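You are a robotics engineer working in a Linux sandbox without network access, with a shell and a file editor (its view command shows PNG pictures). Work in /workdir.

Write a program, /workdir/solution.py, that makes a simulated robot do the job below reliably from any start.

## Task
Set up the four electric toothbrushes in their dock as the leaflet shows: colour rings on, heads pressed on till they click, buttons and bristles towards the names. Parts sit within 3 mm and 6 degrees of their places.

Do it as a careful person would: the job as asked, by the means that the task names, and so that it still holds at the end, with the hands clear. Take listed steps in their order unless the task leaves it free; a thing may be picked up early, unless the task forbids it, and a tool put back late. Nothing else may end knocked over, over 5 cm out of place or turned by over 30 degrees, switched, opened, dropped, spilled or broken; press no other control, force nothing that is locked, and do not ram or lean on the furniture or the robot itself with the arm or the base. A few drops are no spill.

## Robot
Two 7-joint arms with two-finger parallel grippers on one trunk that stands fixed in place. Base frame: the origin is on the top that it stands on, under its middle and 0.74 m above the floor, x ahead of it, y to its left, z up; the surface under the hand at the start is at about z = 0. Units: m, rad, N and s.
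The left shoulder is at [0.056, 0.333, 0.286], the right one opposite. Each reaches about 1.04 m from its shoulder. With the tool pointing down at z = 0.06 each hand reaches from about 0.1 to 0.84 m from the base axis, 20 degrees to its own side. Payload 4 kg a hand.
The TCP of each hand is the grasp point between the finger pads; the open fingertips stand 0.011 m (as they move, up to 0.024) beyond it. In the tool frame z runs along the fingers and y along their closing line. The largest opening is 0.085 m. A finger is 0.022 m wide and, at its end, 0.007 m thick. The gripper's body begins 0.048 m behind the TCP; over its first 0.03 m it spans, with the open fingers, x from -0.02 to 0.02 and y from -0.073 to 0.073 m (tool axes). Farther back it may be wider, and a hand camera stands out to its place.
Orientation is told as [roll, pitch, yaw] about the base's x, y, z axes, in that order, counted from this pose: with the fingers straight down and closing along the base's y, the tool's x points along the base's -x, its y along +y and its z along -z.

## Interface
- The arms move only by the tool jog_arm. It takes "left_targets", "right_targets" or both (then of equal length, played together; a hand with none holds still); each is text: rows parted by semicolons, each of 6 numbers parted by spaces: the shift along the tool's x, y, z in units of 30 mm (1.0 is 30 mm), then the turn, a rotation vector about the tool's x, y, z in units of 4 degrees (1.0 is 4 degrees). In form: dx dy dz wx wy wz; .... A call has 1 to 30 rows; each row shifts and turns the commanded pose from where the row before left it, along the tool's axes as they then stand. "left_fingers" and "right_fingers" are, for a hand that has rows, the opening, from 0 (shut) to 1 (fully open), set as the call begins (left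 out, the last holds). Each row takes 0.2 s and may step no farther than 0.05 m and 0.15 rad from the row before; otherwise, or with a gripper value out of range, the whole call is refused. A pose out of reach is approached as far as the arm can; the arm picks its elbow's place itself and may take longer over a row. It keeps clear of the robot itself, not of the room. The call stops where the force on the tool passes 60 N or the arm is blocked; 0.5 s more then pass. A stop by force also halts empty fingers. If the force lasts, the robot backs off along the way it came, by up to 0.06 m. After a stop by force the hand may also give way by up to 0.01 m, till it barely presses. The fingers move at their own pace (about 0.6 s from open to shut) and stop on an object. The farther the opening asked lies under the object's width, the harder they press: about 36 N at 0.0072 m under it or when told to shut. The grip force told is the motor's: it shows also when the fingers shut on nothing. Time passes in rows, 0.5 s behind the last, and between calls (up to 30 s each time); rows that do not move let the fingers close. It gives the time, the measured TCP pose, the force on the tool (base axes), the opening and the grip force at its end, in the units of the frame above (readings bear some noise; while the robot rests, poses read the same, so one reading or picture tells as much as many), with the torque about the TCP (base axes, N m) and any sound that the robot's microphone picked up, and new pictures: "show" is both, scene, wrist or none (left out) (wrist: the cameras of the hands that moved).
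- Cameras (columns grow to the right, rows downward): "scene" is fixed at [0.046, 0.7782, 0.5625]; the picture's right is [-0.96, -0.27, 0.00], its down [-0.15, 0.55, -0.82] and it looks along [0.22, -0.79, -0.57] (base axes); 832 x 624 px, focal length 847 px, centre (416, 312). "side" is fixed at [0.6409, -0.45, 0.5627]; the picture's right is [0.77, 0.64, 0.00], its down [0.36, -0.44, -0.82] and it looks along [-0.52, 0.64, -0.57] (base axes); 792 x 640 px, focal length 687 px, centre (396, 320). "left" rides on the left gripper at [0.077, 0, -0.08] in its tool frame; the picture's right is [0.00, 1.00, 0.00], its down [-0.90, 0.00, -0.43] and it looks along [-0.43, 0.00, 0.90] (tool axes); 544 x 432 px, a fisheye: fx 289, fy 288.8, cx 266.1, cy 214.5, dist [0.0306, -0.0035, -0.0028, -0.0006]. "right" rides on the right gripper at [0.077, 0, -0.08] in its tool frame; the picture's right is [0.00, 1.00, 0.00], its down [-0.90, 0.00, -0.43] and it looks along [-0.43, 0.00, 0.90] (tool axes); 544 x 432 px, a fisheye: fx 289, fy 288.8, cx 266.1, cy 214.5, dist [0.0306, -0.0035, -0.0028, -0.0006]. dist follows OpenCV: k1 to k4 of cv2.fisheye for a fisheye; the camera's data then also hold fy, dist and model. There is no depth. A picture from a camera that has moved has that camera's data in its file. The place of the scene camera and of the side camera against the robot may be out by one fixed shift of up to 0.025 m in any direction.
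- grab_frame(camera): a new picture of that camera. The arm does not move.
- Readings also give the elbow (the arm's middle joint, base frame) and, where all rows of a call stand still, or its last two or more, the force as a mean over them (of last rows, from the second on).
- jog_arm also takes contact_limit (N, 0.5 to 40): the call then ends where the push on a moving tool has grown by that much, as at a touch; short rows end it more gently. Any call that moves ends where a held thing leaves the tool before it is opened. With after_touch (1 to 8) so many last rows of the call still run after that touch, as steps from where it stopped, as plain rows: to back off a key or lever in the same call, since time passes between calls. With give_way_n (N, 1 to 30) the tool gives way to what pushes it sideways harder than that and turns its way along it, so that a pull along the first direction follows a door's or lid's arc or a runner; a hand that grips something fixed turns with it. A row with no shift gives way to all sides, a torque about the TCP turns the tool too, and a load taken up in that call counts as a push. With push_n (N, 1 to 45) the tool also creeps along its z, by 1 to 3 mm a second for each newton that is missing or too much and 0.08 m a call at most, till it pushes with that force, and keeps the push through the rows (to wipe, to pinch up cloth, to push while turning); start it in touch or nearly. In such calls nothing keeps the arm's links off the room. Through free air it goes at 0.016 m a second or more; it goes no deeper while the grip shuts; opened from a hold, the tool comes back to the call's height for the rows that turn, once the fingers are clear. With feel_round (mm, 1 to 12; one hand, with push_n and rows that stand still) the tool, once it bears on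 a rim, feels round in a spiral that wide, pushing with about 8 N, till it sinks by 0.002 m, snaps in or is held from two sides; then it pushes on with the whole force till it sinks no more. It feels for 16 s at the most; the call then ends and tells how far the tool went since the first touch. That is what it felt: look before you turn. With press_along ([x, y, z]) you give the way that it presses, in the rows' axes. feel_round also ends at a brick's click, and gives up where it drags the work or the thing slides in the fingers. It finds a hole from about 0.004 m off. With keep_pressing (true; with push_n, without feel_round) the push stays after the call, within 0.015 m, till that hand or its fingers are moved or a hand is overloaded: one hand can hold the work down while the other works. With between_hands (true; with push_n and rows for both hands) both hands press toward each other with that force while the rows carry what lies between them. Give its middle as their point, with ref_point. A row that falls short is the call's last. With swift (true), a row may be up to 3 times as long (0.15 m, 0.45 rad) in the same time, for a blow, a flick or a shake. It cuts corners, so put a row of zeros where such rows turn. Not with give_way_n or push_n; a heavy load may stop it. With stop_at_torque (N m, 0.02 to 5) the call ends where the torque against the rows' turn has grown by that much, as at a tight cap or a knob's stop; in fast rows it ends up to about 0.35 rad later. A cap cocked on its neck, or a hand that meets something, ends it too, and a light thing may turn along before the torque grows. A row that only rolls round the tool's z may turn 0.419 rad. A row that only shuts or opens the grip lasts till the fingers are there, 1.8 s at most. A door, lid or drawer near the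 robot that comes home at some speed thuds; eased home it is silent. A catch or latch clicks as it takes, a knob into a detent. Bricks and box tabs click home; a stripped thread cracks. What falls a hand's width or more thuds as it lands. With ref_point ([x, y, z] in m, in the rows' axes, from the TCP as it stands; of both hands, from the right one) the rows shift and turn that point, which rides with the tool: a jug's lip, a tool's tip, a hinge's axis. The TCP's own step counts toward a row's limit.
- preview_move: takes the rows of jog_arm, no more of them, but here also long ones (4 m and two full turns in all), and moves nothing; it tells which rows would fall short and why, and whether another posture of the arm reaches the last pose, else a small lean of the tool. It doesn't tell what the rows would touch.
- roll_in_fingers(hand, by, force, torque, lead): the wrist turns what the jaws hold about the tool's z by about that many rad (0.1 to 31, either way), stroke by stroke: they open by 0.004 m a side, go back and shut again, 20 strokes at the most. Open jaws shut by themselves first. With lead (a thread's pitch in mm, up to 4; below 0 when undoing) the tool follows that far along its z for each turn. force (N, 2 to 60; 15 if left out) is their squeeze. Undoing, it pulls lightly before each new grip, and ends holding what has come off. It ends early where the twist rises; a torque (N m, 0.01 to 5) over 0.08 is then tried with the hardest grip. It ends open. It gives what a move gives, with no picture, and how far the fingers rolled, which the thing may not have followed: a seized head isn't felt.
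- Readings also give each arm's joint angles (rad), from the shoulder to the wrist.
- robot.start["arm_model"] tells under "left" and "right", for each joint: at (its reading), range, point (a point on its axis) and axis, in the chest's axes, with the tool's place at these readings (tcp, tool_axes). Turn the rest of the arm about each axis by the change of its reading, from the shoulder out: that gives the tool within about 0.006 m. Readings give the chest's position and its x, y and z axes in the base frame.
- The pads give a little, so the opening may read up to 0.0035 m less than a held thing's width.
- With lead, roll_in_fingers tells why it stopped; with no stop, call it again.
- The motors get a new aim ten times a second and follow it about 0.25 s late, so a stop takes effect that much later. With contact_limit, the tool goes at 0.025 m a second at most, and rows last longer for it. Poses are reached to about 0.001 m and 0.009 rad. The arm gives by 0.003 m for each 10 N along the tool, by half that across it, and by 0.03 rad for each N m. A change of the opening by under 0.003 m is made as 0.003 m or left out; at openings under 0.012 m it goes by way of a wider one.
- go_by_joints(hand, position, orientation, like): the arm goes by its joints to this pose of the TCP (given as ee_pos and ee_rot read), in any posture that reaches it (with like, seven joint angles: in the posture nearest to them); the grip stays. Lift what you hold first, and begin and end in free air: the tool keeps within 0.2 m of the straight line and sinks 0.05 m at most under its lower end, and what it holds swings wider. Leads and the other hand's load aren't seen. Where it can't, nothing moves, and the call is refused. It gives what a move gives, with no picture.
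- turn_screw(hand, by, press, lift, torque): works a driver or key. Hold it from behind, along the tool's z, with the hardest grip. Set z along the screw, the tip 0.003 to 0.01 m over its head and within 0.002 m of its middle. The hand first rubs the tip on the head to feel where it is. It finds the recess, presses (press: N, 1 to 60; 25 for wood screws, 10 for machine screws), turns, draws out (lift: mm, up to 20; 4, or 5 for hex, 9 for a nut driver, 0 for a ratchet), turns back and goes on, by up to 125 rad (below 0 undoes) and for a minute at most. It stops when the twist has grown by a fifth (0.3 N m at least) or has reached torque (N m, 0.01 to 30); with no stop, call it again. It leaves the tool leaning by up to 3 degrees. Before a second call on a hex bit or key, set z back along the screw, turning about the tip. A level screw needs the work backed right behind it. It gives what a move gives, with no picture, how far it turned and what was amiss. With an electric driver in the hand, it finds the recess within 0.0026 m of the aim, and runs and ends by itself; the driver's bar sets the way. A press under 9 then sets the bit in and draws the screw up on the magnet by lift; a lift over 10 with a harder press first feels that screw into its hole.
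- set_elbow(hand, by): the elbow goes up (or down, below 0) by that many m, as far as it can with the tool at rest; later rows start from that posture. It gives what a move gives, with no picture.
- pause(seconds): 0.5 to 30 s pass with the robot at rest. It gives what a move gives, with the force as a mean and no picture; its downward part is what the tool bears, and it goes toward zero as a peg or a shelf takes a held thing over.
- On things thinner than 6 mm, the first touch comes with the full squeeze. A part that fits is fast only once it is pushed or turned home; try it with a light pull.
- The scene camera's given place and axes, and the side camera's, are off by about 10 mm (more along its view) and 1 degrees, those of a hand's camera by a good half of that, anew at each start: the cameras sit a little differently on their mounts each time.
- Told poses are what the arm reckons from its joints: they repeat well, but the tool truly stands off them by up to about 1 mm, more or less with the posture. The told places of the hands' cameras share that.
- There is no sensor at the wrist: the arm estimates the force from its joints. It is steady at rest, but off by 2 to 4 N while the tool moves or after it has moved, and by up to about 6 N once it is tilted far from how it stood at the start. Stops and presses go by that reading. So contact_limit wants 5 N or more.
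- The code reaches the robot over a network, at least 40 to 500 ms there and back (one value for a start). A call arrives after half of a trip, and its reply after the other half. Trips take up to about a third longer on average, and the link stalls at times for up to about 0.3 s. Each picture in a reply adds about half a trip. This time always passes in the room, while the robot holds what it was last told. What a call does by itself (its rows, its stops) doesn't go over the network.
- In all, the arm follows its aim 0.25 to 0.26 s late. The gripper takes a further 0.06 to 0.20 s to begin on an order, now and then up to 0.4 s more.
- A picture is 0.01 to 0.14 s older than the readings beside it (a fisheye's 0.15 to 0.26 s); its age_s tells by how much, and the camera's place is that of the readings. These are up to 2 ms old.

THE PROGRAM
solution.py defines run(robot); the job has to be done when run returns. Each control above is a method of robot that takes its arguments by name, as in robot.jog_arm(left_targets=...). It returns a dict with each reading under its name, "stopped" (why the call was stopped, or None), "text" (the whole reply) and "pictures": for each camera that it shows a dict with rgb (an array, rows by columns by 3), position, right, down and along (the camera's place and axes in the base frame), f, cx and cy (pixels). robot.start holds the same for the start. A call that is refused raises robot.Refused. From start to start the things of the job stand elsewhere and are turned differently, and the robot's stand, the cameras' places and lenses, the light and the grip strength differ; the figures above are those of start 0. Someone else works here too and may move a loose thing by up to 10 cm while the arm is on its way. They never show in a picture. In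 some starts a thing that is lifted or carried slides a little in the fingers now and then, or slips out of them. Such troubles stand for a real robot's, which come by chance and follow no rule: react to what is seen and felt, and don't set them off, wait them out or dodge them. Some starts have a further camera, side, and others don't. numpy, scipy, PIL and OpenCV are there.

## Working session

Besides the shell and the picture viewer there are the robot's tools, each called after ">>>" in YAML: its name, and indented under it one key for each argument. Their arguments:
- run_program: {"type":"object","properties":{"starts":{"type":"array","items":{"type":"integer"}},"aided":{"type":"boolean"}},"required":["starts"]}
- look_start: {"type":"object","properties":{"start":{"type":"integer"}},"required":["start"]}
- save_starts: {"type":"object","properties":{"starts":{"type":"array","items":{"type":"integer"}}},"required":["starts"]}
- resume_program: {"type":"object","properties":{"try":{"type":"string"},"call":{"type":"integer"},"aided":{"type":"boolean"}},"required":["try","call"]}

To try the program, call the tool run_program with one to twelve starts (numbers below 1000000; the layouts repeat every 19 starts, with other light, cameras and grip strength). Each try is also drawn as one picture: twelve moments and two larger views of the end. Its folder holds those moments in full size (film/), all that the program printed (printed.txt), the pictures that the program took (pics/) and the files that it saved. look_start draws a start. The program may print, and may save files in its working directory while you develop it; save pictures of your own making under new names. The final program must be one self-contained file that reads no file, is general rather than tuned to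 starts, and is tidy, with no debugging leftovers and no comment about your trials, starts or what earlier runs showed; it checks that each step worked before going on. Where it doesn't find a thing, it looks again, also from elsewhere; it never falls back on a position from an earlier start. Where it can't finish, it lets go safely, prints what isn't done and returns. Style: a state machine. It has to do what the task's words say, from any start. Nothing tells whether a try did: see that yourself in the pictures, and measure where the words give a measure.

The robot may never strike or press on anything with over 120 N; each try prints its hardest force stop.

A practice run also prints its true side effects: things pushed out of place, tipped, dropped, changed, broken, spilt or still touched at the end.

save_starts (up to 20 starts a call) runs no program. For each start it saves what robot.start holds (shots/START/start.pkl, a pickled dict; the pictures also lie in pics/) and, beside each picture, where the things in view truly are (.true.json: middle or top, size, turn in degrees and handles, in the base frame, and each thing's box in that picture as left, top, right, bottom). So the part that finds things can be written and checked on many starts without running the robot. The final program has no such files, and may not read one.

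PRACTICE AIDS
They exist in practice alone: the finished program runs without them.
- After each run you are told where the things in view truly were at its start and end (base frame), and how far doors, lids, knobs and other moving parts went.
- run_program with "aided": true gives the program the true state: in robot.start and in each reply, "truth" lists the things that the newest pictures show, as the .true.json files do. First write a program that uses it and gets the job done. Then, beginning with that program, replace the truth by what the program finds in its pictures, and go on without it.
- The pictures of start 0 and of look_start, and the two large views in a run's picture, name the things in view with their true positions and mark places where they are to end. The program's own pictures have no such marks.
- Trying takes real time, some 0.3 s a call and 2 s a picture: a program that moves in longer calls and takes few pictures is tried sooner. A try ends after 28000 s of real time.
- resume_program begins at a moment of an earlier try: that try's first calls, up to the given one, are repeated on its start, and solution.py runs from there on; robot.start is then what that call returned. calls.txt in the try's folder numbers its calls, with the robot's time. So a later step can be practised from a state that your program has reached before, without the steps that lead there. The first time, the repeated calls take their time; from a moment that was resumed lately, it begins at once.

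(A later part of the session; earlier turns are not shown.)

```bash
cd /workdir; cat src/g_parts.py
```

```text
# ---------------------------------------------------------------- the parts

YAWS = np.radians(np.arange(0, 360, 15))
STEEP_PITCHES = np.radians([0, -15, 15, -30, 30, -45, 45, -60, 60])
FLAT_PITCHES = np.radians([-45, 45, -55, 55, -65, 65, -75, 75, -90, 90])
CROSS_PITCHES = np.concatenate([STEEP_PITCHES + math.pi / 2, STEEP_PITCHES - math.pi / 2])


def probe_table(*groups):
    """Probes as colours and rows of point, offset across the line of sight, and weight (below 0: not that colour)."""
    rows = [(colour, [*point, aside, weight]) for colour, points, offsets, weight in groups
            for point in points for aside in offsets]
    return np.array([colour for colour, _ in rows]), np.array([row for _, row in rows])


def on_axis(*heights):
    return np.outer(heights, UP)


class Part:
    """One of the things to be put in place; pose is where it was last seen.

    Each kind of part tells:
      bulk                  capsules along its axis (from, to, radius)
      span, balance         its length, and the height of its centre of mass
      hold, lying_holds     the heights at which it is taken when it stands and when it lies
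      width, opening, bite  its width there, how far the fingers open for it, and how deep their pads bite
      play                  how far it may swing in the fingers, about each of its axes
      seat                  the height of its seat over the socket's floor
      entry, snug           how far above the seat it can still be stuck, and how far above it is surely in
      perches               the heights above the seat at which it may come to rest
      twists                the cost of each of the YAWS as a twist in the seat
      rolls                 the turns about its axis that look different
      odds                  the odds that it stands on the table, stands on the dock or the holder, and lies
      outline, probes       its edges, and its colours as it stands and as it lies
    """

    rolls = perches = (0.0,)
    yaw_doubt, roll_doubt, worth_a_look = 0.0, 1e-4, False

    def __init__(self, slot):
        self.slot = slot
        self.pose = None
        self.lost = True
        self.tries = 0
        self.doubted = []

    def settle(self, pose):
        """Notes the part at a new place."""
        self.pose, self.lost = pose, False
        self.views = []

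    def doubt(self):
        """Notes that the part was not borne out where it seemed to be."""
        self.doubted.append(self.middle)
        self.lost = True

    def gripped(self):
        """Notes that the fingers have shut on the part."""

    def released(self, pose):
        self.pose = pose

    def looseness(self, narrowing):
        """How far the part may have slid down (the likeliest first) and how far it may have swung about each axis,
        in fingers that have closed by that much since they took it."""
        return (0.0, 0.0025, 0.005, 0.008), self.play

    @property
    def radius(self):
        return self.bulk[0][2]

    @property
    def middle(self):
        return self.pose[0] + self.balance * self.pose[1][:, 2]

    @property
    def upright(self):
        return self.pose[1][2, 2] > 0.9

    @property
    def plumb(self):
        return self.pose[1][2, 2] > math.cos(math.radians(4))

    def capsules(self, pose):
        return [(pose[0] + low * pose[1][:, 2], pose[0] + high * pose[1][:, 2], radius)
                for low, high, radius in self.bulk]

    def lowest(self, pose):
        return min(min(start[2], end[2]) - radius for start, end, radius in self.capsules(pose))

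    def solid(self, pose):
        space = Space()
        for capsule in self.capsules(pose):
            space.add_capsule(*capsule)
        return space

    def spheres(self, pose):
        return np.array([[*centre, radius + 0.004] for start, end, radius in self.capsules(pose)
                         for centre in np.linspace(start, end, 2 + int(length(end - start) / 0.015))])

    def resemblance(self, views, positions, axes, upright, cover=None, alone=True):
        """How much the pictures look as if the part were at each pose, and how much of it they show, summed.

        With alone, the same shade of its colour beside the pose counts against it.
        """
        colours, table = self.probes if upright else self.lying_probes
        points = positions[:, None] + table[:, :3] @ inverse(axes)
        inside, outside = np.maximum(table[:, 4], 0), np.maximum(-table[:, 4], 0) * alone
        total, shown = np.zeros((2, len(positions)))
        for view in views:
            probes = points + table[:, 3:4] * unit(np.cross(points - view.place, axes[..., None, :, 2]))
            seen, tints, like = view.sees(probes), view.tints(probes), np.zeros(probes.shape[:2])
            if cover:
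                seen &= ~cover.hides(view.place, probes.reshape(-1, 3)).reshape(seen.shape)
            score = 1.0
            for colour in set(colours):
                mine = colours == colour
                like[:, mine] = likeness(tints[:, mine], colour)
                score = score * ((like * seen) @ (inside * mine)) / (seen @ (inside * mine) + 1e-6)
            spill = (like * seen) @ outside / np.maximum(seen @ outside, 1)
            if not upright:
                shade = (like * seen * tints[..., 2]) @ inside / ((like * seen) @ inside + 1e-6)
                same = like * ramp(0.2 - np.abs(tints[..., 2] - shade[:, None]), 0.2)
                same = np.where(view.shows(view.project(probes), 1), same * (0.5 + 0.5 * seen), 1)
                spill = 1.6 * same @ outside / max(outside.sum(), 1)
            share = seen @ inside / inside.sum()
            total += share * score * np.maximum(1 - spill, 0)
            shown += share
        return total, shown

    def likelihood(self, views, pose):
        """How much of a find is left, from 0 to 1, after a look for details that the probes leave out."""
        return 1.0

    def merit(self, fit):
        """How well the edges and the colours bear out a fit of the part."""
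        views = [edges.view for edges in fit.edges]
        colours = [self.resemblance(views, fit.pose[0][None], fit.pose[1], upright)[0] for upright in (True, False)]
        return fit.strength * math.sqrt(fit.support) * (1 + np.sum(colours) / len(views))

    def grips(self, anyhow):
        """The tool's poses in the part's frame, in rows by yaw, and the cost of each.

        With anyhow, they need not be fit for bringing a lying part upright.
        """
        up = self.pose[1][2]
        if self.upright:
            choices = YAWS, STEEP_PITCHES, [self.hold]
        elif anyhow:
            holds = self.balance + max(0.8 * self.balance - 0.004, 0) * np.array([0, -0.5, 0.5, -1, 1])
            choices = YAWS + math.atan2(up[1], up[0]), CROSS_PITCHES, holds
        else:
            choices = YAWS + math.atan2(up[1], up[0]), FLAT_PITCHES, self.lying_holds
        yaw, pitch, hold = grid(*choices).T.reshape(3, len(YAWS), -1)
        axes = tool_axes(yaw, pitch)
        ahead, aside, down = np.moveaxis(up @ axes, -1, 0)
        spare = (self.hold if self.upright else self.radius) - 0.002
        share = np.minimum(spare / (0.011 * np.abs(ahead) + self.bite * np.abs(down) + 1e-9), 1)
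        pad = np.stack([-0.011 * (1 - share) * np.sign(ahead.round(1)), 0 * share, 0.0235 - self.bite * share], -1)
        position = hold[..., None] * UP - apply(axes, pad)
        body = hand_spheres(self.opening)
        body = body[body[:, 2] < -0.05]
        centres = position[..., None, :] + body[:, :3] @ inverse(axes)
        clear = self.solid((np.zeros(3), np.eye(3))).distance(centres) > body[:, 3]
        usable = (np.abs(aside) < 0.2) & (down < -0.45) & clear.all(-1)
        slant = np.arccos(np.clip(-down, -1, 1)) if anyhow else np.abs(pitch)
        return (position, axes), np.where(usable, 2.0 * slant + (hold != hold[0, 0]), np.inf)


class Handle(Part):
    bulk = ((0.0135, 0.115, 0.0135), (0.115, 0.138, 0.0105), (0.138, 0.167, 0.004))
    span, balance, odds = SHAFT_TOP, 0.069, (1, 0.5, 1)
    hold, width, bite, opening = 0.111, 0.0256, 0.0065, 0.042
    lying_holds, play = (0.111, 0.058, 0.015), (0.008, 0.035, 0)
    seat, entry, snug = 0.0, RIM_TOP - DOCK_TOP, 0.010
    twists = np.where(YAWS == 0, 0, 6 + np.abs(wrap(YAWS)))
    outline = staticmethod(handle_outline)

    def __init__(self, slot):
        super().__init__(slot)
        colour = BRUSHES[slot][0]
        self.name = colour + " handle"
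        self.telltale = PANEL_STEPS[colour]
        self.probes = probe_table((colour, on_axis(0.118, 0.130, 0.105, 0.022, 0.010), [0], 1),
                                  (colour, on_axis(0.045, 0.080), [-0.009, 0.009], 0.5),
                                  (colour, on_axis(0.020, 0.060, 0.110), [-0.021, 0.021], -1))
        self.lying_probes = probe_table((colour, on_axis(0.022, 0.116, 0.012, 0.126), [-0.004, 0.004], 1),
                                        (colour, on_axis(0.045, 0.069, 0.093), [-0.009, 0.009], 0.5),
                                        (colour, on_axis(0.020, 0.053, 0.085, 0.118), [-0.023, 0.023], -1),
                                        (colour, on_axis(-0.014, 0.152), [-0.008, 0.008], -1))

    def settle(self, pose):
        super().settle(pose)
        self.yaw_doubt = math.inf
        self.votes = np.zeros(len(YAWS))
        self.looks = 0

    def released(self, pose):
        """Its front is to be checked again where it now stands."""
        self.pose, self.looks = pose, 0
        self.yaw_doubt += 0.08
        self.votes *= min(1, 4 / max(self.votes.max(), 1))

    def looseness(self, narrowing):
        """The fingers close further as the handle's taper slides down between them."""
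        if narrowing < 0.0002:
            return (0.0,), self.play
        likeliest = np.interp(narrowing, (0.0007, 0.0012, 0.003), (0.0, 0.018, 0.025))
        return sorted(np.arange(0, 0.032, 0.003), key=lambda sag: abs(sag - likeliest)), (0.04, 0.04, 0)

    @property
    def worth_a_look(self):
        return self.upright and self.yaw_doubt > math.radians(2) and self.looks < 5

    def read_front(self, view, position, cover):
        """Takes in what a picture, which shows the handle at that position, tells of the way that it faces."""
        self.votes += self._votes(view, position, cover)
        best, distance = self.votes.argmax(), length(view.place - position - BUTTON[2] * self.pose[1][:, 2])
        if self.votes[best] < 3:
            self.yaw_doubt = math.inf
        if self.votes[best] < 3 or distance > 0.43:
            return
        if self.votes[best] > self.votes[[-1, 0, 1]].max() + 1 or math.isinf(self.yaw_doubt):
            self._spin(YAWS[best])
            self.votes, self.yaw_doubt = np.roll(self.votes, -best), 0.15
        axes = self.pose[1]
        fit = Fit(lambda eye: np.concatenate([handle_outline(eye), panel_outline(eye)]), (position, axes), [view],
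                  (0.001, 0.001, 0.001, 0.003, 0.003, 0.15), 1 / distance, cover, axes)
        panel = Fit(panel_outline, fit.pose, [view], (1e-5,) * 6, 1.5, cover)
        if panel.count >= 8 and panel.support > 0.55:
            spin, doubt = fit.change[5], math.hypot(fit.doubt[5], 0.01)
            share = self.yaw_doubt ** 2 / (self.yaw_doubt ** 2 + doubt ** 2)
            self._spin(share * spin)
            self.yaw_doubt = max(doubt * math.sqrt(share), abs(spin) * min(share, 1 - share), 0.015)

    def _spin(self, angle):
        self.pose = self.pose[0], self.pose[1] @ about_z(angle)

    def _votes(self, view, position, cover):
        """For each turn of the handle, how much the picture speaks for a panel there."""
        spokes = apply(self.pose[1] @ about_z(np.radians(np.arange(0, 360, 5))), FRONT)
        levels = np.outer([PANEL_TOP - 0.005, PANEL_TOP + 0.005], self.pose[1][:, 2])
        points = position + 0.0135 * spokes[:, None] + levels
        sight = view.place - points[:, 0]
        head_on = (unit(sight) * spokes).sum(1)
        hidden = cover.hides(view.place, points.reshape(-1, 3)).reshape(points.shape[:2]) | ~view.sees(points)
        plain = ~hidden.any(1) & (head_on > max(0.45 * head_on.max(), 0.14))
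        weight = plain * np.clip(0.5 * head_on / length(sight), 0, 1) ** 2
        contrast = (view.tints(points[:, 0]) - view.tints(points[:, 1])) @ self.telltale
        return ndimage.convolve1d(weight * np.clip(4 * (contrast - 1), -1, 1), np.ones(15), mode="wrap")[::3]


class Ring(Part):
    bulk = ((0.0039, 0.0041, RING_OUTER),)
    span, balance, odds = RING_HEIGHT, RING_HEIGHT / 2, (1, 0.9, 0.7)
    hold, width, bite, opening = 0.006, 0.0164, 0.0065, 0.030
    lying_holds, play = (RING_HEIGHT / 2,), (0.008, 0.07, 0)
    seat, entry, snug = SHOULDER, SHAFT_TOP - SHOULDER, 0.004
    twists = np.zeros(len(YAWS))
    outline = staticmethod(ring_outline)

    def __init__(self, slot):
        super().__init__(slot)
        colour = BRUSHES[slot][1]
        self.name = colour + " ring"
        self.probes = probe_table((colour, 0.0072 * circle(8) + 0.006 * UP, [0], 1),
                                  (colour, 0.018 * circle(8) + 0.004 * UP, [0], -1))
        self.lying_probes = probe_table((colour, 0.0072 * circle(8) + 0.004 * UP, [0], 1),
                                        (colour, on_axis(0.004), [-0.016, 0.016], -1),
                                        (colour, on_axis(-0.010, 0.018), [-0.004, 0.004], -1))


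class Head(Part):
    bulk = ((0.007, 0.060, 0.007), (0.068, 0.070, 0.0085))
    span, balance, odds = HEAD_LENGTH, HEAD_LENGTH / 2, (0.6, 0.4, 1)
    hold, width, bite, opening = DISC_AT, 0.0132, 0.0085, 0.026
    lying_holds, play = (0.018, 0.036), (0.05, 0.04, 0.15)
    seat, entry, snug = NECK_TOP, SHAFT_TOP - NECK_TOP, 0.017
    twists = np.where(YAWS == 0, 0, np.inf)
    rolls, perches = YAWS[::2], (0.0, 0.005, 0.010, 0.015)
    outline = staticmethod(head_outline)
    probes = probe_table(("bristle", on_axis(DISC_AT + 0.001) + 0.008 * FRONT, [-0.002, 0.002], 2),
                         ("white", on_axis(DISC_AT + 0.003), [-0.002, 0.002], 1),
                         ("white", on_axis(0.025, 0.050), [0], 0.5),
                         ("bristle", on_axis(DISC_AT) - 0.003 * FRONT, [-0.018, 0.018], -1))
    lying_probes = probe_table(("white", on_axis(0.020, 0.057, 0.011, 0.029, 0.038, 0.048), [0], 1),
                               ("white", on_axis(0.010, 0.029, 0.048, 0.067), [-0.013, 0.013], -1),
                               ("white", on_axis(-0.009, 0.086), [0], -1))

    def __init__(self, slot):
        super().__init__(slot)
        self.name = f"head of the {BRUSHES[slot][0]} brush"
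        self.pressed = self.home = False

    def settle(self, pose):
        super().settle(pose)
        self.roll_doubt = 0.3

    def gripped(self):
        self.pressed = self.home = False

    def released(self, pose):
        self.pose, self.roll_doubt = pose, 0.1

    def likelihood(self, views, pose):
        """Much that is white and thin looks like a lying head, but for the bristles."""
        tuft = compose(pose, (np.concatenate([0.005 * circle(12), 0.009 * circle(12)]) + DISC_AT * UP, np.eye(3)))[0]
        bristles = max((likeness(view.tints(tuft), "bristle") * view.sees(tuft)).max() for view in views)
        return 1.0 if self.upright else 0.45 + 0.55 * bristles

    def grips(self, anyhow):
        """A standing head is pinched by the edge of its disc, a lying one by its stem."""
        grips, cost = super().grips(anyhow)
        return grips, cost + np.where(self.upright & (np.abs(grips[1][..., 1] @ FRONT) > 0.1), np.inf, 0)
```

```bash
cd /workdir; sed -n 1,330p src/h_scene.py
```

```text
# ---------------------------------------------------------------- the scene

LEANS = 0.17 * circle(12)


def camera_mast():
    mast = Space()
    mast.add_capsule((0, 0, 0.09), (-0.17, 0, 0.8), 0.018)
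    mast.add_capsule((0, 0, 0.01), (0, 0, 0.02), 0.045)
    mast.add_box((-0.0175, 0, 0.075), np.eye(3), (0.0925, 0.03, 0.025))
    return mast


class Scene:
    """What is known of the table and the things on it."""

    def __init__(self, hands):
        self.hands = hands
        self.parts = [kind(slot) for kind in (Handle, Ring, Head) for slot in range(4)]
        self.held = None
        self.setbacks = 0
        self.dock = self.holder = self.table = None
        self.screens = camera_mast()
        self.room = Space()
        self.room.add_box((0.6, 0, 0), np.eye(3), (0.45, 1, 0.27))
        self.room.add_box((0.9, 0, 0), np.eye(3), (0.33, 1, 0.55))

    # ---- solid things

    def slabs(self, lowered=0.004):
        """The dock and the holder, a little lower than they are, so that the fingertips may come down to them."""
        space = Space()
        if self.dock:
            space.add_box(*self.dock, (*DOCK_HALF, DOCK_TOP - lowered))
            space.add_box(*self.holder, (*HOLDER_HALF, HOLDER_TOP - lowered))
            for socket in SOCKETS:
                for half in ((0.018, 0.007), (0.007, 0.018), (0.014, 0.014)):
                    space.add_box(*compose(self.dock, (socket, np.eye(3))), (*half, RIM_TOP - DOCK_TOP))
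            for peg in compose(self.holder, (PEGS, np.eye(3)))[0]:
                space.add_capsule(peg, peg + 0.014 * UP, 0.003)
        return space

    def others(self, *but):
        """The parts that stand about, but for the given ones."""
        return Space(*(part.solid(part.pose) for part in self.parts if not part.lost and part not in (self.held, *but)))

    def cover(self, *but):
        """The parts, held or not, that may hide the given ones."""
        return Space(*(part.solid(part.pose) for part in self.parts if not part.lost and part not in but))

    def obstacles(self, hand, *but, resting=True):
        """All that the hand has to keep clear of, with the other arm at rest or as it stands.

        A lost part may have fallen into its seat. The hands do not go round behind the mast.
        """
        space = Space(self.screens, self.room, self.slabs(), self.others(*but))
        space.add_box((-0.6, 0, 0), np.eye(3), (0.45, 0.15, 1.5))
        for part in self.parts:
            if part.lost and self.dock:
                seat = compose(self.dock, (SOCKETS[part.slot] + (part.seat + max(part.perches)) * UP, np.eye(3)))
                space = Space(space, part.solid(seat))
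        other, = (each for each in self.hands if each is not hand)
        for start, end, radius in other.chain.links(other.rest if resting and not other.resting else other.joints):
            space.add_capsule(start, end, radius + 0.02 * (start[2] > 0.1))
        return space

    def columns(self):
        space = Space(self.screens)
        for hand in self.hands:
            space.add_capsule(*hand.chain.links(hand.rest)[0])
        return space

    # ---- taking in pictures

    def take(self, hand):
        """The hand's newest picture, with a note of what stood in its way."""
        view = hand.view
        view.arms = Space()
        for each in self.hands:
            for link in each.chain.links(each.joints)[:4 if each is hand else 6]:
                view.arms.add_capsule(*link)
        view.screen(Space(view.arms, self.screens))
        return view

    def chart(self, views):
        """Finds the furniture, and how the cameras sit on the hands; tells whether all was found."""
        for hand in self.hands:
            sight_fingers([view for view in views if view.hand is hand])
        dock = find_dock(views, None, calibrating=True)
        leaflet, holder = find_leaflet(views, None), find_holder(views, None)
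        if not (dock and leaflet and holder):
            return False
        self.dock, self.holder = dock, holder
        slope = np.array([0, LEAFLET_DEPTH, LEAFLET_TOP])
        tilt = turn((math.atan2(LEAFLET_TOP, LEAFLET_DEPTH), 0, 0))
        self.screens = camera_mast()
        self.screens.add_box(*compose(leaflet, (slope / 2 - 0.004 * tilt[:, 2], tilt)),
                             (LEAFLET_HALF, length(slope) / 2, 0.004))
        self.screens.add_box(*compose(leaflet, (-0.1 * FRONT, np.eye(3))), (LEAFLET_HALF, 0.1, 0.004))
        for view in views:
            view.screen(Space(view.arms, self.screens))
        self._chart_room(views, leaflet)
        return True

    def _chart_room(self, views, leaflet):
        """Notes the table, the wall behind it, and whatever else covers much of it, which is taken to be tall."""
        share, count = top_view(views, "table", 0.0)
        bare = largest_patch((share * count > 0.8) & (share > 0.3))
        way, far = find_wall(bare, leaflet)
        across, behind, _ = np.moveaxis((CELLS - leaflet[0]) @ leaflet[1], -1, 0)
        tall = ~bare & (CELLS @ way > far - 0.35) & (Space(self.columns(), self.slabs()).distance(CELLS) > 0.06)
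        tall &= (np.abs(across) > LEAFLET_HALF + 0.12) | (behind > 0.3)
        tall = cv2.morphologyEx(tall.astype(np.uint8), cv2.MORPH_OPEN, disc(0.035)) > 0
        gap = ndimage.distance_transform_edt(~tall) * CELL - 0.025
        reach = np.min([length(CELLS - hand.chain.foot) for hand in self.hands], 0)
        self.table = hull_of(bare) & (CELLS @ way < far - 0.02) & ~tall & (reach < 0.8)
        self.room = Space()
        self.room.fields = [lambda points: far - 0.01 - points @ way,
                            lambda points: np.maximum(gap[cell_of(points)], points[:, 2] - 0.55)]

    def ground(self, points):
        """The height of the table, the holder, the dock or a socket's rim under each point."""
        height = np.zeros(points.shape[:-1])
        blocks = [(self.holder, HOLDER_HALF, 0.018, HOLDER_TOP), (self.dock, DOCK_HALF, 0.027, DOCK_TOP)]
        blocks += [(compose(self.dock, (socket, np.eye(3))), (0.0186, 0.0186), 0.0186, RIM_TOP) for socket in SOCKETS]
        for (position, axes), half, corner, top in blocks:
            beyond = np.abs((points - position) @ axes[:, :2]) - half + corner
            height[length(np.maximum(beyond, 0)) < corner] = top
        return height

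    def laid(self, part, middles, yaws):
        """The poses in which the part lies on its two highest supports, with its middle over each point."""
        ways = about_z(yaws)[..., 0]
        steps = np.append(np.linspace(-1, -0.1, 6) * part.balance, np.linspace(0.1, 1, 6) * (part.span - part.balance))
        bulk = np.array(part.bulk)
        radii = np.interp(steps + part.balance, bulk[:, :2].ravel(), np.repeat(bulk[:, 2], 2))
        lift = self.ground(middles[:, None] + steps[:, None] * ways[:, None]) + radii
        behind, ahead = grid(np.arange(6), np.arange(6, 12)).T
        slope = (lift[:, ahead] - lift[:, behind]) / (steps[ahead] - steps[behind])
        height = lift[:, behind] - slope * steps[behind]
        best = np.arange(len(ways)), (height - 1e-3 * np.abs(slope)).argmax(1)
        axes = frame_along(unit(ways + np.outer(slope[best].clip(-0.5, 0.5), UP)))
        return np.column_stack([middles[:, :2], height[best]]) - part.balance * axes[..., 2], axes

    def spots(self, views):
        """The places on the table, the dock and the holder where something may be."""
        share, count = top_view(views, "table", 0.0)
        odd = cv2.dilate(((share < 0.55) & (count > 0)).astype(np.uint8), disc(0.005)) > 0
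        spots = CELLS[odd & self.table]
        spots = spots[np.minimum(self.columns().distance(spots), self.columns().distance(spots + 0.04 * UP)) > 0.005]
        return spots + np.outer(self.ground(spots), UP)

    def locate(self, part, views, spots):
        """Looks for a lost part in the seats made for it, on the table, on the dock and on the holder.

        Tells how sure the find is, from 0 to 1.
        """
        last, fallen = part.pose, part.pose is not None or part.tries > 1
        seen = [view.past(self.cover(part, self.parts[part.slot])) for view in views]
        found = [(0, None)]
        for odds, poses in self._seats(part, fallen):
            found += [(odds * sureness, pose) for sureness, pose in self._candidates(part, seen, *poses, alone=False)]
        for odds, seen, poses in self._haunts(part, views, spots, fallen):
            if max(sureness for sureness, _ in found) > (0.6 if fallen else 0.45):
                break
            found += [(odds * sureness, pose) for sureness, pose in self._candidates(part, seen, *poses)]
        sureness, pose = max(found, key=lambda candidate: candidate[0])
        if sureness > 0.12:
            part.settle(pose)
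            part.views = views[-3:]
        else:
            part.pose, part.lost = last, True
        return sureness

    def _seats(self, part, fallen):
        """The odds and the poses of the part on a peg, in a socket or on its handle, where it may also lean."""
        handle = self.parts[part.slot]
        if isinstance(part, Head):
            yield 1.0, every(compose(self.holder, (PEGS, np.eye(3)))[0], self.holder[1] @ about_z([0, math.pi]))
        if fallen and (part is handle or not handle.lost):
            places, axes = compose(self.dock, (SOCKETS, np.eye(3))) if part is handle else compose(
                handle.pose, (on_axis(*part.perches) + part.seat * UP, np.eye(3)))
            stances = axes @ about_z(part.rolls)
            yield 1.0, every(places, stances)
            yield 0.75 if part is handle else 1.0, every(places, np.concatenate(turn(LEANS)[:, None] @ stances))

    def _haunts(self, part, views, spots, fallen):
        """Where else the part may be: the odds, the pictures as they count there, and the poses."""
        dots = Space()
        for dot in compose(self.dock, (DOTS, np.eye(3)))[0]:
            dots.add_capsule(dot, dot + 0.001 * UP, 0.005)
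        on_table, on_slab, lying = part.odds
        for odds, level, cover in ((on_table, spots[:, 2] == 0, self.slabs(0.001)), (on_slab, spots[:, 2] > 0, dots)):
            seen = [view.past(Space(self.cover(part), cover)) for view in views]
            yield odds, seen, every(spots[level], about_z(part.rolls))
        if fallen:
            seen = [view.past(Space(self.cover(part), dots, self.slabs(0.008))) for view in views]
            positions, axes = self.laid(part, *every(spots, np.radians(np.arange(0, 180, 10))))
            colours, table = part.lying_probes
            ends = positions[:, None] + table[[0, 2], :3] @ inverse(axes)
            like = sum(likeness(view.tints(ends), colours[0]) * view.sees(ends) for view in seen).max(1)
            yield lying, seen, (positions[like > 0.4], axes[like > 0.4])

    def _candidates(self, part, views, positions, axes, alone=True):
        """The likeliest of the poses, refined, each with how sure it is (0 to 1)."""
        def score(positions, axes):
            total, shown = part.resemblance(views, positions, axes, upright, alone=alone)
            return total / (shown + 0.15 * len(views) + 0.1)

        if not len(positions):
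            return []
        upright, middles = axes[0, 2, 2] > 0.9, positions + part.balance * axes[..., 2]
        trust = 0.6 ** sum(length(middles - place) < 0.03 for place in part.doubted) * np.ones(len(middles))
        scores = trust * np.concatenate([score(positions[i:i + 5000], axes[i:i + 5000])
                                         for i in range(0, len(positions), 5000)])
        nearby = grid(*[np.arange(-2, 3) * CELL / 4] * 2, [0.0]) * alone
        found = []
        while len(found) < 6 and scores.max() > max([0.08] + [1.2 * sureness for sureness, _ in found]):
            best = scores.argmax()
            finer = score(positions[best] + nearby, axes[best])
            part.settle((positions[best] + nearby[finer > 0.95 * finer.max()].mean(0), axes[best]))
            fit = self.fit(part, views, 0.006)
            found.append((trust[best] * finer.max() * fit.support * part.likelihood(views, fit.pose), fit.pose))
            scores[length((middles - middles[best])[:, :2]) < 0.025] = 0
        return found

    def fit(self, part, views, doubt):
        """The part's pose where it rests, as the pictures' edges tell it."""
        reach = np.clip(250 * doubt / min(length(view.place - part.middle) for view in views), 2, 10)
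        cover = Space(self.cover(part), self.columns())
        if not part.upright:
            return self._fit_lying(part, views, doubt, reach, cover)
        if isinstance(part, Head) and part.pose[0][2] > SHOULDER:
            return self._fit_perched(part, views, reach, cover)
        lean = 0.003 if part.plumb else 0.05
        spread = doubt, doubt, 0.0005, lean, lean, part.roll_doubt
        fits = []
        for shift in (0 * UP, *(doubt * circle(6))):
            pose = part.pose[0] + shift, part.pose[1]
            fits.append(Fit(part.outline, pose, views, spread, reach, cover, pivot=part.middle + shift))
            if fits[0].support > 0.55:
                break
        return max(fits, key=lambda fit: fit.strength * (1.15 if fit is fits[0] else 1))

    def _fit_perched(self, head, views, reach, cover):
        """Tries a head that is on its shaft leaning every way."""
        position = np.append(self.goal(head)[0][:2], head.pose[0][2])
        leans = turn(np.concatenate([[0 * UP], 0.07 * circle(6), 0.15 * circle(12)]))
        spread = 0.0007, 0.0007, 0.002, 0.03, 0.03, head.roll_doubt
        return max((Fit(head.outline, (position, axes), views, spread, min(reach, 4), cover)
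                    for axes in (head.pose[1], *leans @ about_z(yaw_of(head.pose[1])))), key=head.merit)

    def _fit_lying(self, part, views, doubt, reach, cover):
        """Tries a lying part slid along and rolled, and either way round unless it is well known.

        Pictures from several sides may also tell that it leans on something other than the dock or the holder.
        """
        def attempt(pose, rise):
            spread = doubt, rise, doubt, rise / part.balance, 0.03 + 0.4 * doubt / part.balance, part.roll_doubt
            return Fit(part.outline, pose, views, spread, reach, cover, frame_along(pose[1][:, 2]),
                       pose[0] + part.balance * pose[1][:, 2])

        way = part.pose[1][:, 2]
        slides, flips = grid(np.array([0, -0.08, 0.08]) * part.span, [0, math.pi] if doubt > 0.003 else [0]).T
        positions, frames = self.laid(part, part.middle + np.outer(slides, way), math.atan2(way[1], way[0]) + flips)
        rises = 0.001 + 0.15 * np.abs(positions[:, 2] + part.balance * frames[:, 2, 2] - part.radius)
        best = max((attempt((position, axes @ about_z(roll)), rise)
                    for position, axes, rise in zip(positions, frames, rises) for roll in part.rolls[::3]),
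                   key=part.merit)
        if len(views) > 1:
            free = max((attempt(pose, 0.008) for pose in (part.pose, best.pose)), key=part.merit)
            if part.merit(free) > 1.2 * part.merit(best) and part.lowest(free.pose) > -0.002:
                return free
        return best

    def measure(self, part, view, doubt=0.006, stays=False):
        """Refines the part's pose, or with stays only its turn; tells whether the picture bore the part out.

        The answer is None where the picture shows too little of it, or too pale edges, to tell.
        """
        views = [view] if part.upright else part.views[-2:] + [view]
        fit = self.fit(part, views, doubt)
        newest = fit.agrees[len(fit.agrees) - len(fit.edges[-1].points):]
        if newest.sum() < max(20, 0.35 * len(newest)):
            pale = isinstance(part, Head) and part.upright and self._colours(part, view) > 0.6
            return False if len(newest) > 40 and not pale else None
        part.views = views
        if not stays:
            part.pose = fit.pose
        if isinstance(part, Handle) and part.upright:
            part.read_front(view, fit.pose[0], self.cover(part))
        elif isinstance(part, Head) and part.upright:
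            part.roll_doubt = max(fit.doubt[5], 0.06)
        return True

    def measure_dock(self, view):
        """Refines the dock's pose on one picture, or finds it anew; the answer is like that of measure."""
        fit = Fit(lambda eye: np.concatenate([dock_outline(eye), dock_body_outline(eye)]), self.dock, [view],
                  (0.004, 0.004, 0.0003, 0.001, 0.001, 0.02), 5, self.cover())
        dock = fit.pose if fit.support > 0.35 and fit.count > 20 else find_dock([view], self.cover())
        self._move_dock(dock or self.dock)
        return True if dock else False if fit.shown > 90 else None

    def _move_dock(self, dock):
        """Notes the dock's new pose; what is seated in it goes along."""
        motion = compose(dock, undo(self.dock))
        for part in [part for part in self.parts if self.seated(part) and part is not self.held]:
            part.pose = compose(motion, part.pose)
        self.dock = dock

    def measure_seated(self, handle, view):
        """Refines where a handle stands within the little play that its socket leaves it."""
        socket = self.goal(handle)[0]
        handle.pose = Fit(handle_outline, (socket, about_z(yaw_of(handle.pose[1]))), [view],
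                          (0.0007, 0.0007, 0.0003, 0.002, 0.002, 1e-4), 2.5, self.cover(handle)).pose

    def follow_slabs(self, views):
        """Finds the dock and the holder anew if the pictures show that they are not where they were."""
        if self._gone(dock_outline, self.dock, views):
            self._move_dock(find_dock(views, self.cover()) or self.dock)
        if self._gone(holder_outline, self.holder, views):
            self.holder = find_holder(views, self.cover()) or self.holder

    def _gone(self, outline, pose, views):
        fit = Fit(outline, pose, views, FLAT, 3, self.cover())
        return fit.support < 0.35 and fit.shown > 30

    def observe(self, view):
```

```bash
cd /workdir; sed -n 331,610p src/h_scene.py
```

```text
        """Marks the parts as lost that the picture should show but does not; tells whether all are there."""
        missing = [part for part in self.parts if not part.lost and part is not self.held and self._absent(part, view)]
        for part in missing:
            part.lost = True
        return not missing

    def _colours(self, part, view):
        """How well the colours at the part's place match its own, from 0 to 1; NaN where that is not in plain view."""
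        cover = self.cover(part, self.parts[part.slot]) if self.seated(part) else self.cover(part)
        positions = part.pose[0] + grid([-0.003, 0, 0.003], [-0.003, 0, 0.003], [0])
        total, shown = part.resemblance([view], positions, part.pose[1], part.upright, cover, alone=False)
        return (total / shown).max() if shown.min() > 0.7 else math.nan

    def _absent(self, part, view):
        """Whether the part's place is in plain view without its colours; glare may bleach those, so edges count too.

        A handle is there if its ring or its head is.
        """
        if length(part.pose[0] - view.place) > 0.45:
            return False
        if isinstance(part, Handle) and self.seated(part):
            if any(self.seated(top) and self._colours(top, view) > 0.4 for top in self.parts[part.slot + 4::4]):
                return False
            if self._askew(part, view):
                return True
        faded = self._colours(part, view) < 0.12
        return faded and (isinstance(part, Ring) or self.fit(part, [view], 0.006).support < 0.5)

    def _askew(self, handle, view):
        """Whether a handle that is taken to stand plumb in its socket is seen to lean in it."""
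        def fit(lean):
            spread = (0.001,) * 3 + (0.003 + length(lean) / 4,) * 2 + (1e-4,)
            return Fit(handle_outline, (handle.pose[0], turn(lean) @ handle.pose[1]), [view], spread, 5, cover)

        cover = Space(self.cover(*self.parts[handle.slot::4]), self.columns())
        plumb = fit(0 * UP)
        if plumb.support > 0.45 or plumb.shown < 60:
            return False
        best = max(map(fit, LEANS), key=lambda each: each.strength)
        return best.support > 0.45 and best.strength > 1.5 * plumb.strength and best.pose[1][2, 2] < 0.995

    # ---- goals

    def whim(self, shape):
        """Random costs that grow with the setbacks since the last progress, so that no failed plan is kept to."""
        return min(self.setbacks, 3) * RANDOM.uniform(size=shape)

    def goal(self, part):
        """Where the part belongs: rings and heads go by their handle as it stands."""
        socket = compose(self.dock, (SOCKETS[part.slot], np.eye(3)))
        if not part.seat:
            return socket
        handle = self.parts[part.slot].pose
        top = handle[0] + part.seat * handle[1][:, 2]
        return np.append(top[:2], socket[0][2] + part.seat), socket[1]

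    def seated(self, part):
        if part.lost or not part.plumb:
            return False
        miss = part.pose[0] - self.goal(part)[0]
        return length(miss[:2]) < 0.009 and abs(miss[2]) < part.snug

    def twist(self, part):
        return abs(wrap(yaw_of(part.pose[1]) - yaw_of(self.dock[1]))) if part.twists.any() else 0.0

    def done(self, part):
        if not self.seated(part):
            return False
        if isinstance(part, Handle):
            square = not part.worth_a_look and part.yaw_doubt < 1 and self.twist(part) < math.radians(3.5)
            return square or self.seated(self.parts[4 + part.slot])
        return isinstance(part, Ring) or part.home

    def undone(self):
        return [part for part in self.parts if not self.done(part)]

    def blocked(self, part):
        """Whether another part is in the way down to the part's goal."""
        others = self.others(*self.parts[part.slot::4])
        column = self.goal(part)[0] + on_axis(*np.arange(0.005, 0.2, 0.005))
        return bool(others.capsules) and others.distance(column).min() < part.radius

    def strays(self):
        """The parts that are on the dock but not in their seats."""
        return [part for part in self.parts if not self.seated(part) and part.pose[0][2] < SHOULDER / 2
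                and self.ground(np.array(part.capsules(part.pose)[0][:2])).max() >= DOCK_TOP]

    def free_spot(self):
        """A clear place on the table, handy for both arms."""
        spots = CELLS[self.table][::5]
        clear = Space(self.columns(), self.room, self.slabs(), self.others()).distance(spots + 0.05 * UP)
        cost = length(spots - WORKPLACE) - 5 * np.minimum(clear, 0.12) + 0.03 * self.whim(len(spots))
        return spots[cost.argmin()], np.eye(3)

    def blind(self, tools, target, *but):
        """Whether the camera of a hand at each of the tool poses fails to see the target."""
        eyes, axes = compose(tools, (CAMERA_PLACE, CAMERA_AXES))
        across, down, ahead = np.moveaxis(apply(inverse(axes), target - eyes), -1, 0)
        hidden = Space(self.columns(), self.others(*but)).hides(target, eyes.reshape(-1, 3)).reshape(down.shape)
        return hidden | (np.abs(down + 0.1 * ahead) > 0.7 * ahead) | (np.abs(across) > ahead)


# ---------------------------------------------------------------- planning

class Station:
    """Tool poses at which a hand is to work: for each its cost, its way up, and the posture at the top of that.

    The way up is plumb, or else along one of the slants.
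    """

    def __init__(self, hand, poses, wanted, foot, space, spheres, slants=()):
        self.cost, self.lift = np.full(wanted.shape, np.inf), np.zeros(wanted.shape + (3,))
        self.top = np.zeros(wanted.shape + (7,))
        rises = {max(CRUISE - foot, LEAST_RISE): 0}
        rises.setdefault(LEAST_RISE, 2)
        for rise, extra in rises.items():
            for way in (UP, *slants):
                open_ = np.argwhere(wanted & (self.cost > extra + 3))
                cost, top = hand.chain.stations(*(each[tuple(open_.T)] for each in poses), rise * way, space, spheres)
                cost += extra + 0.5 * (way is not UP)
                better = cost < self.cost[tuple(open_.T)]
                index = tuple(open_[better].T)
                self.cost[index], self.top[index], self.lift[index] = cost[better], top[better], rise * way


class Reach:
    """The ways for a hand to come down on a part; a grip is the tool's pose in the part's frame."""

    leeway = 0.0

    def __init__(self, scene, hand, part, opening, grips, costs):
        self.hand, self.part, self.opening, self.grips = hand, part, opening, grips
        self.origin, self.lying = part.pose, not part.upright
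        self.tools, self.spheres = compose(part.pose, grips), hand_spheres(opening, self.leeway)
        overhung = part.middle[2] < 0.02 and camera_mast().distance(part.middle + 0.06 * UP) < 0.05
        self.station = Station(hand, self.tools, np.isfinite(costs), part.pose[0][2], scene.obstacles(hand, part),
                               self.spheres, WAYS_UP[1:] if overhung else ())
        self.costs = costs + self.station.cost + 2 * scene.blind(raised(self.tools, 0.05), part.middle, part)
        self.costs += hand.resting + scene.whim(costs.shape)

    def adopt(self, costs):
        """Decides on the cheapest of the grips."""
        best = np.unravel_index(costs.argmin(), costs.shape)
        self.cost, self.grip = costs[best], (self.grips[0][best], self.grips[1][best])
        self.top, self.lift = self.station.top[best], self.station.lift[best]
        return best

    def pick(self, height=0.0):
        """The tool's pose at the part as it is now seen, or that high on the way up from there.

        How a lying part is rolled makes no difference, nor which way round a ring stands on its edge.
        """
        position, axes = self.part.pose
        if isinstance(self.part, Ring) and axes[:, 2] @ self.origin[1][:, 2] < 0:
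            position, axes = position + RING_HEIGHT * axes[:, 2], axes @ about_y(math.pi)
        axes = axes @ about_z(-self.lying * yaw_of(self.origin[1].T @ axes))
        return compose((position + height * self.lift / self.lift[2], axes), self.grip)


class Transfer(Reach):
    """The best way for a hand to take a part and bring it to its goal, turned by one of the allowed twists.

    A lying head is only stood up on the table, from where it can be taken squarely.
    """

    def __init__(self, scene, hand, part, anyhow=False):
        opening = part.opening if part.upright else max(part.opening, 0.032)
        super().__init__(scene, hand, part, opening, *part.grips(anyhow))
        self.aside, self.flat = self.lying and isinstance(part, Head), False
        self.goal = scene.free_spot() if self.aside else scene.goal(part)
        self.twists = np.zeros(len(YAWS)) if self.lying or part.yaw_doubt > 1 else part.twists
        self.roll = self.lying * math.atan2(part.pose[1][2, 1], part.pose[1][2, 0])
        costs = self.costs
        if anyhow:
            self.set_aside(scene)
        else:
            handle, steps = scene.parts[part.slot], np.arange(len(YAWS))
            costs = costs[:, None] + self.twists[steps - steps[:, None]][..., None]
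            tools = compose(self.end(0.0), self.grips)
            wanted = np.isfinite(costs).any(0) & (self.aside or not scene.blocked(part))
            place = Station(hand, tools, wanted, self.goal[0][2], scene.obstacles(hand, part, handle), self.spheres)
            costs = (costs + place.cost + 2 * scene.blind(raised(tools, 0.03), self.goal[0], part, handle)).min(1)
        self.adopt(costs)

    def set_aside(self, scene):
        """Makes the goal a free spot, where the part is to stand or lie as it did where it was taken."""
        self.aside, self.flat = True, self.lying
        self.goal, self.twists = scene.free_spot(), RANDOM.uniform(size=len(YAWS))

    def end(self, twist):
        """The part's pose at the goal."""
        pose = self.goal[0], self.goal[1] @ about_z(twist - self.roll)
        if not self.flat:
            return pose
        axes = self.origin[1]
        foot = -self.part.balance * axes[:, 2] * (1, 1, 0) - self.part.lowest((np.zeros(3), axes)) * UP
        return compose(pose, (foot, axes))


class Removal(Transfer):
    """The best way for a hand to take a part anyhow and set it aside."""

    def __init__(self, scene, hand, part):
        super().__init__(scene, hand, part, anyhow=True)


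class Sweeping(Reach):
    """The best way for a hand to push a low part into the open, with its shut fingers just over the ground.

    The hand goes by touch, so it may pass closer to things.
    """

    leeway = 0.0025

    def __init__(self, scene, hand, part):
        space = scene.obstacles(hand, part)
        starts, strokes, worth = self._strokes(scene, part, space)
        index, yaw, lean, spin = grid(np.arange(len(worth)), YAWS[::2], STEEP_PITCHES[::2], YAWS[:12:6]).T
        index, axes = index.astype(int), tool_axes(yaw, lean) @ about_z(spin)
        positions = starts[index] + np.outer(np.abs(axes[:, 2, :2]) @ (0.011, 0.007), UP) - FINGERTIP * axes[..., 2]
        strokes, costs = strokes[index], worth[index] + 2.0 * lean
        for share, solid in ((0, part.solid(part.pose)), (0, space), (1, space), (0.66, space), (0.33, space)):
            open_ = np.isfinite(costs)
            room = solid.hand_room((positions + share * strokes)[open_], axes[open_], hand_spheres(0, self.leeway))
            costs[open_] += np.where(room > 0, 0, np.inf)
        super().__init__(scene, hand, part, 0.0, compose(undo(part.pose), (positions, axes)), costs)
        self.stroke = strokes[self.adopt(self.costs)]

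    @staticmethod
    def _strokes(scene, part, space):
        """Where the fingertips may start, how they go from there, and the cost of where that leaves the part."""
        heading, far = grid(YAWS[::2], (0.025, 0.05, 0.08)).T
        ways = about_z(heading + math.atan2(part.pose[1][1, 2], part.pose[1][0, 2]))[..., 0]
        behind = np.arange(0.015, 0.14, 0.003)
        clear = part.solid(part.pose).distance(part.middle - behind[:, None, None] * ways) > 0.018
        starts = part.middle - behind[clear.argmax(0), None] * ways
        starts[:, 2] = scene.ground(starts) + 0.004
        body, shifts = part.spheres(part.pose), np.linspace(0, far, 9)[..., None] * ways
        gaps = Space(space, scene.columns()).distance(body[:, :3] + shifts[..., None, :]) - body[:, 3] + 0.004
        ends = part.middle + shifts[-1]
        free = (gaps > np.minimum(gaps[0], 0) - 0.003).all((0, 2)) & scene.table[cell_of(ends)]
        free &= gaps[-1].min(1) > np.minimum(gaps[0].min(1), 0.03) - 0.002
        free &= (starts[:, 2] < part.middle[2] + 0.002) & (part.span < 0.02 or not part.upright)
        cost = 2 * np.exp(-gaps[-1].min(1) / 0.03) + 8 * np.exp(-gaps[-1] / 0.04).mean(1) + 5 * length(ends - WORKPLACE)
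        return starts, (far + 0.008)[:, None] * ways, np.where(free, cost + np.abs(np.sin(2 * heading)), np.inf)


class Vantage:
    """The best posture for a hand's camera to see a point from; merit rates the eye's places from 0 to 1."""

    def __init__(self, scene, hand, target, merit, cover):
        self.hand = hand
        yaw, away, height, pitch = grid(YAWS, (0.11, 0.17, 0.23, 0.38), (0.33, 0.38, 0.46), (-0.3, 0, 0.3)).T
        axes = tool_axes(yaw, pitch)
        eyes = target * (1, 1, 0) - away[:, None] * about_z(yaw)[..., 0] + height[:, None] * UP
        cost, postures = hand.chain.stations(eyes - axes @ CAMERA_PLACE, axes, 0 * UP, scene.obstacles(hand),
                                             hand_spheres(OPEN))
        askew = length(unit(target - eyes) - axes @ CAMERA_AXES[:, 2])
        cost += 8 * height + 4 * (away > 0.3) + 2 * (eyes[:, 0] < 0.05) + 6 * askew ** 2 - 7 * merit(eyes)
        cost += 8 * Space(cover, scene.columns()).hides(target, eyes)
        cost += 0.1 * np.abs(postures - hand.joints).sum(1) + hand.resting + 0.5 * scene.whim(cost.shape)
        self.cost, self.posture = cost.min(), postures[cost.argmin()]


class Tamping:
    """The best way for a hand to push on the top of a head with its shut fingers."""

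    def __init__(self, scene, hand, head):
        self.hand, self.part = hand, head
        yaw, pitch = grid(YAWS, STEEP_PITCHES[:5] / 1.5).T
        axes = tool_axes(yaw, pitch)
        grips = HEAD_LENGTH * UP - FINGERTIP * axes[..., 2], axes
        station = Station(hand, compose(scene.goal(head), grips), np.full(len(yaw), True), CRUISE,
                          scene.obstacles(hand, head), hand_spheres(0))
        cost = station.cost + 8 * np.abs(pitch) + hand.resting + scene.whim(pitch.shape)
        best = cost.argmin()
        self.cost, self.top, self.grip = cost[best], station.top[best], (grips[0][best], axes[best])
```

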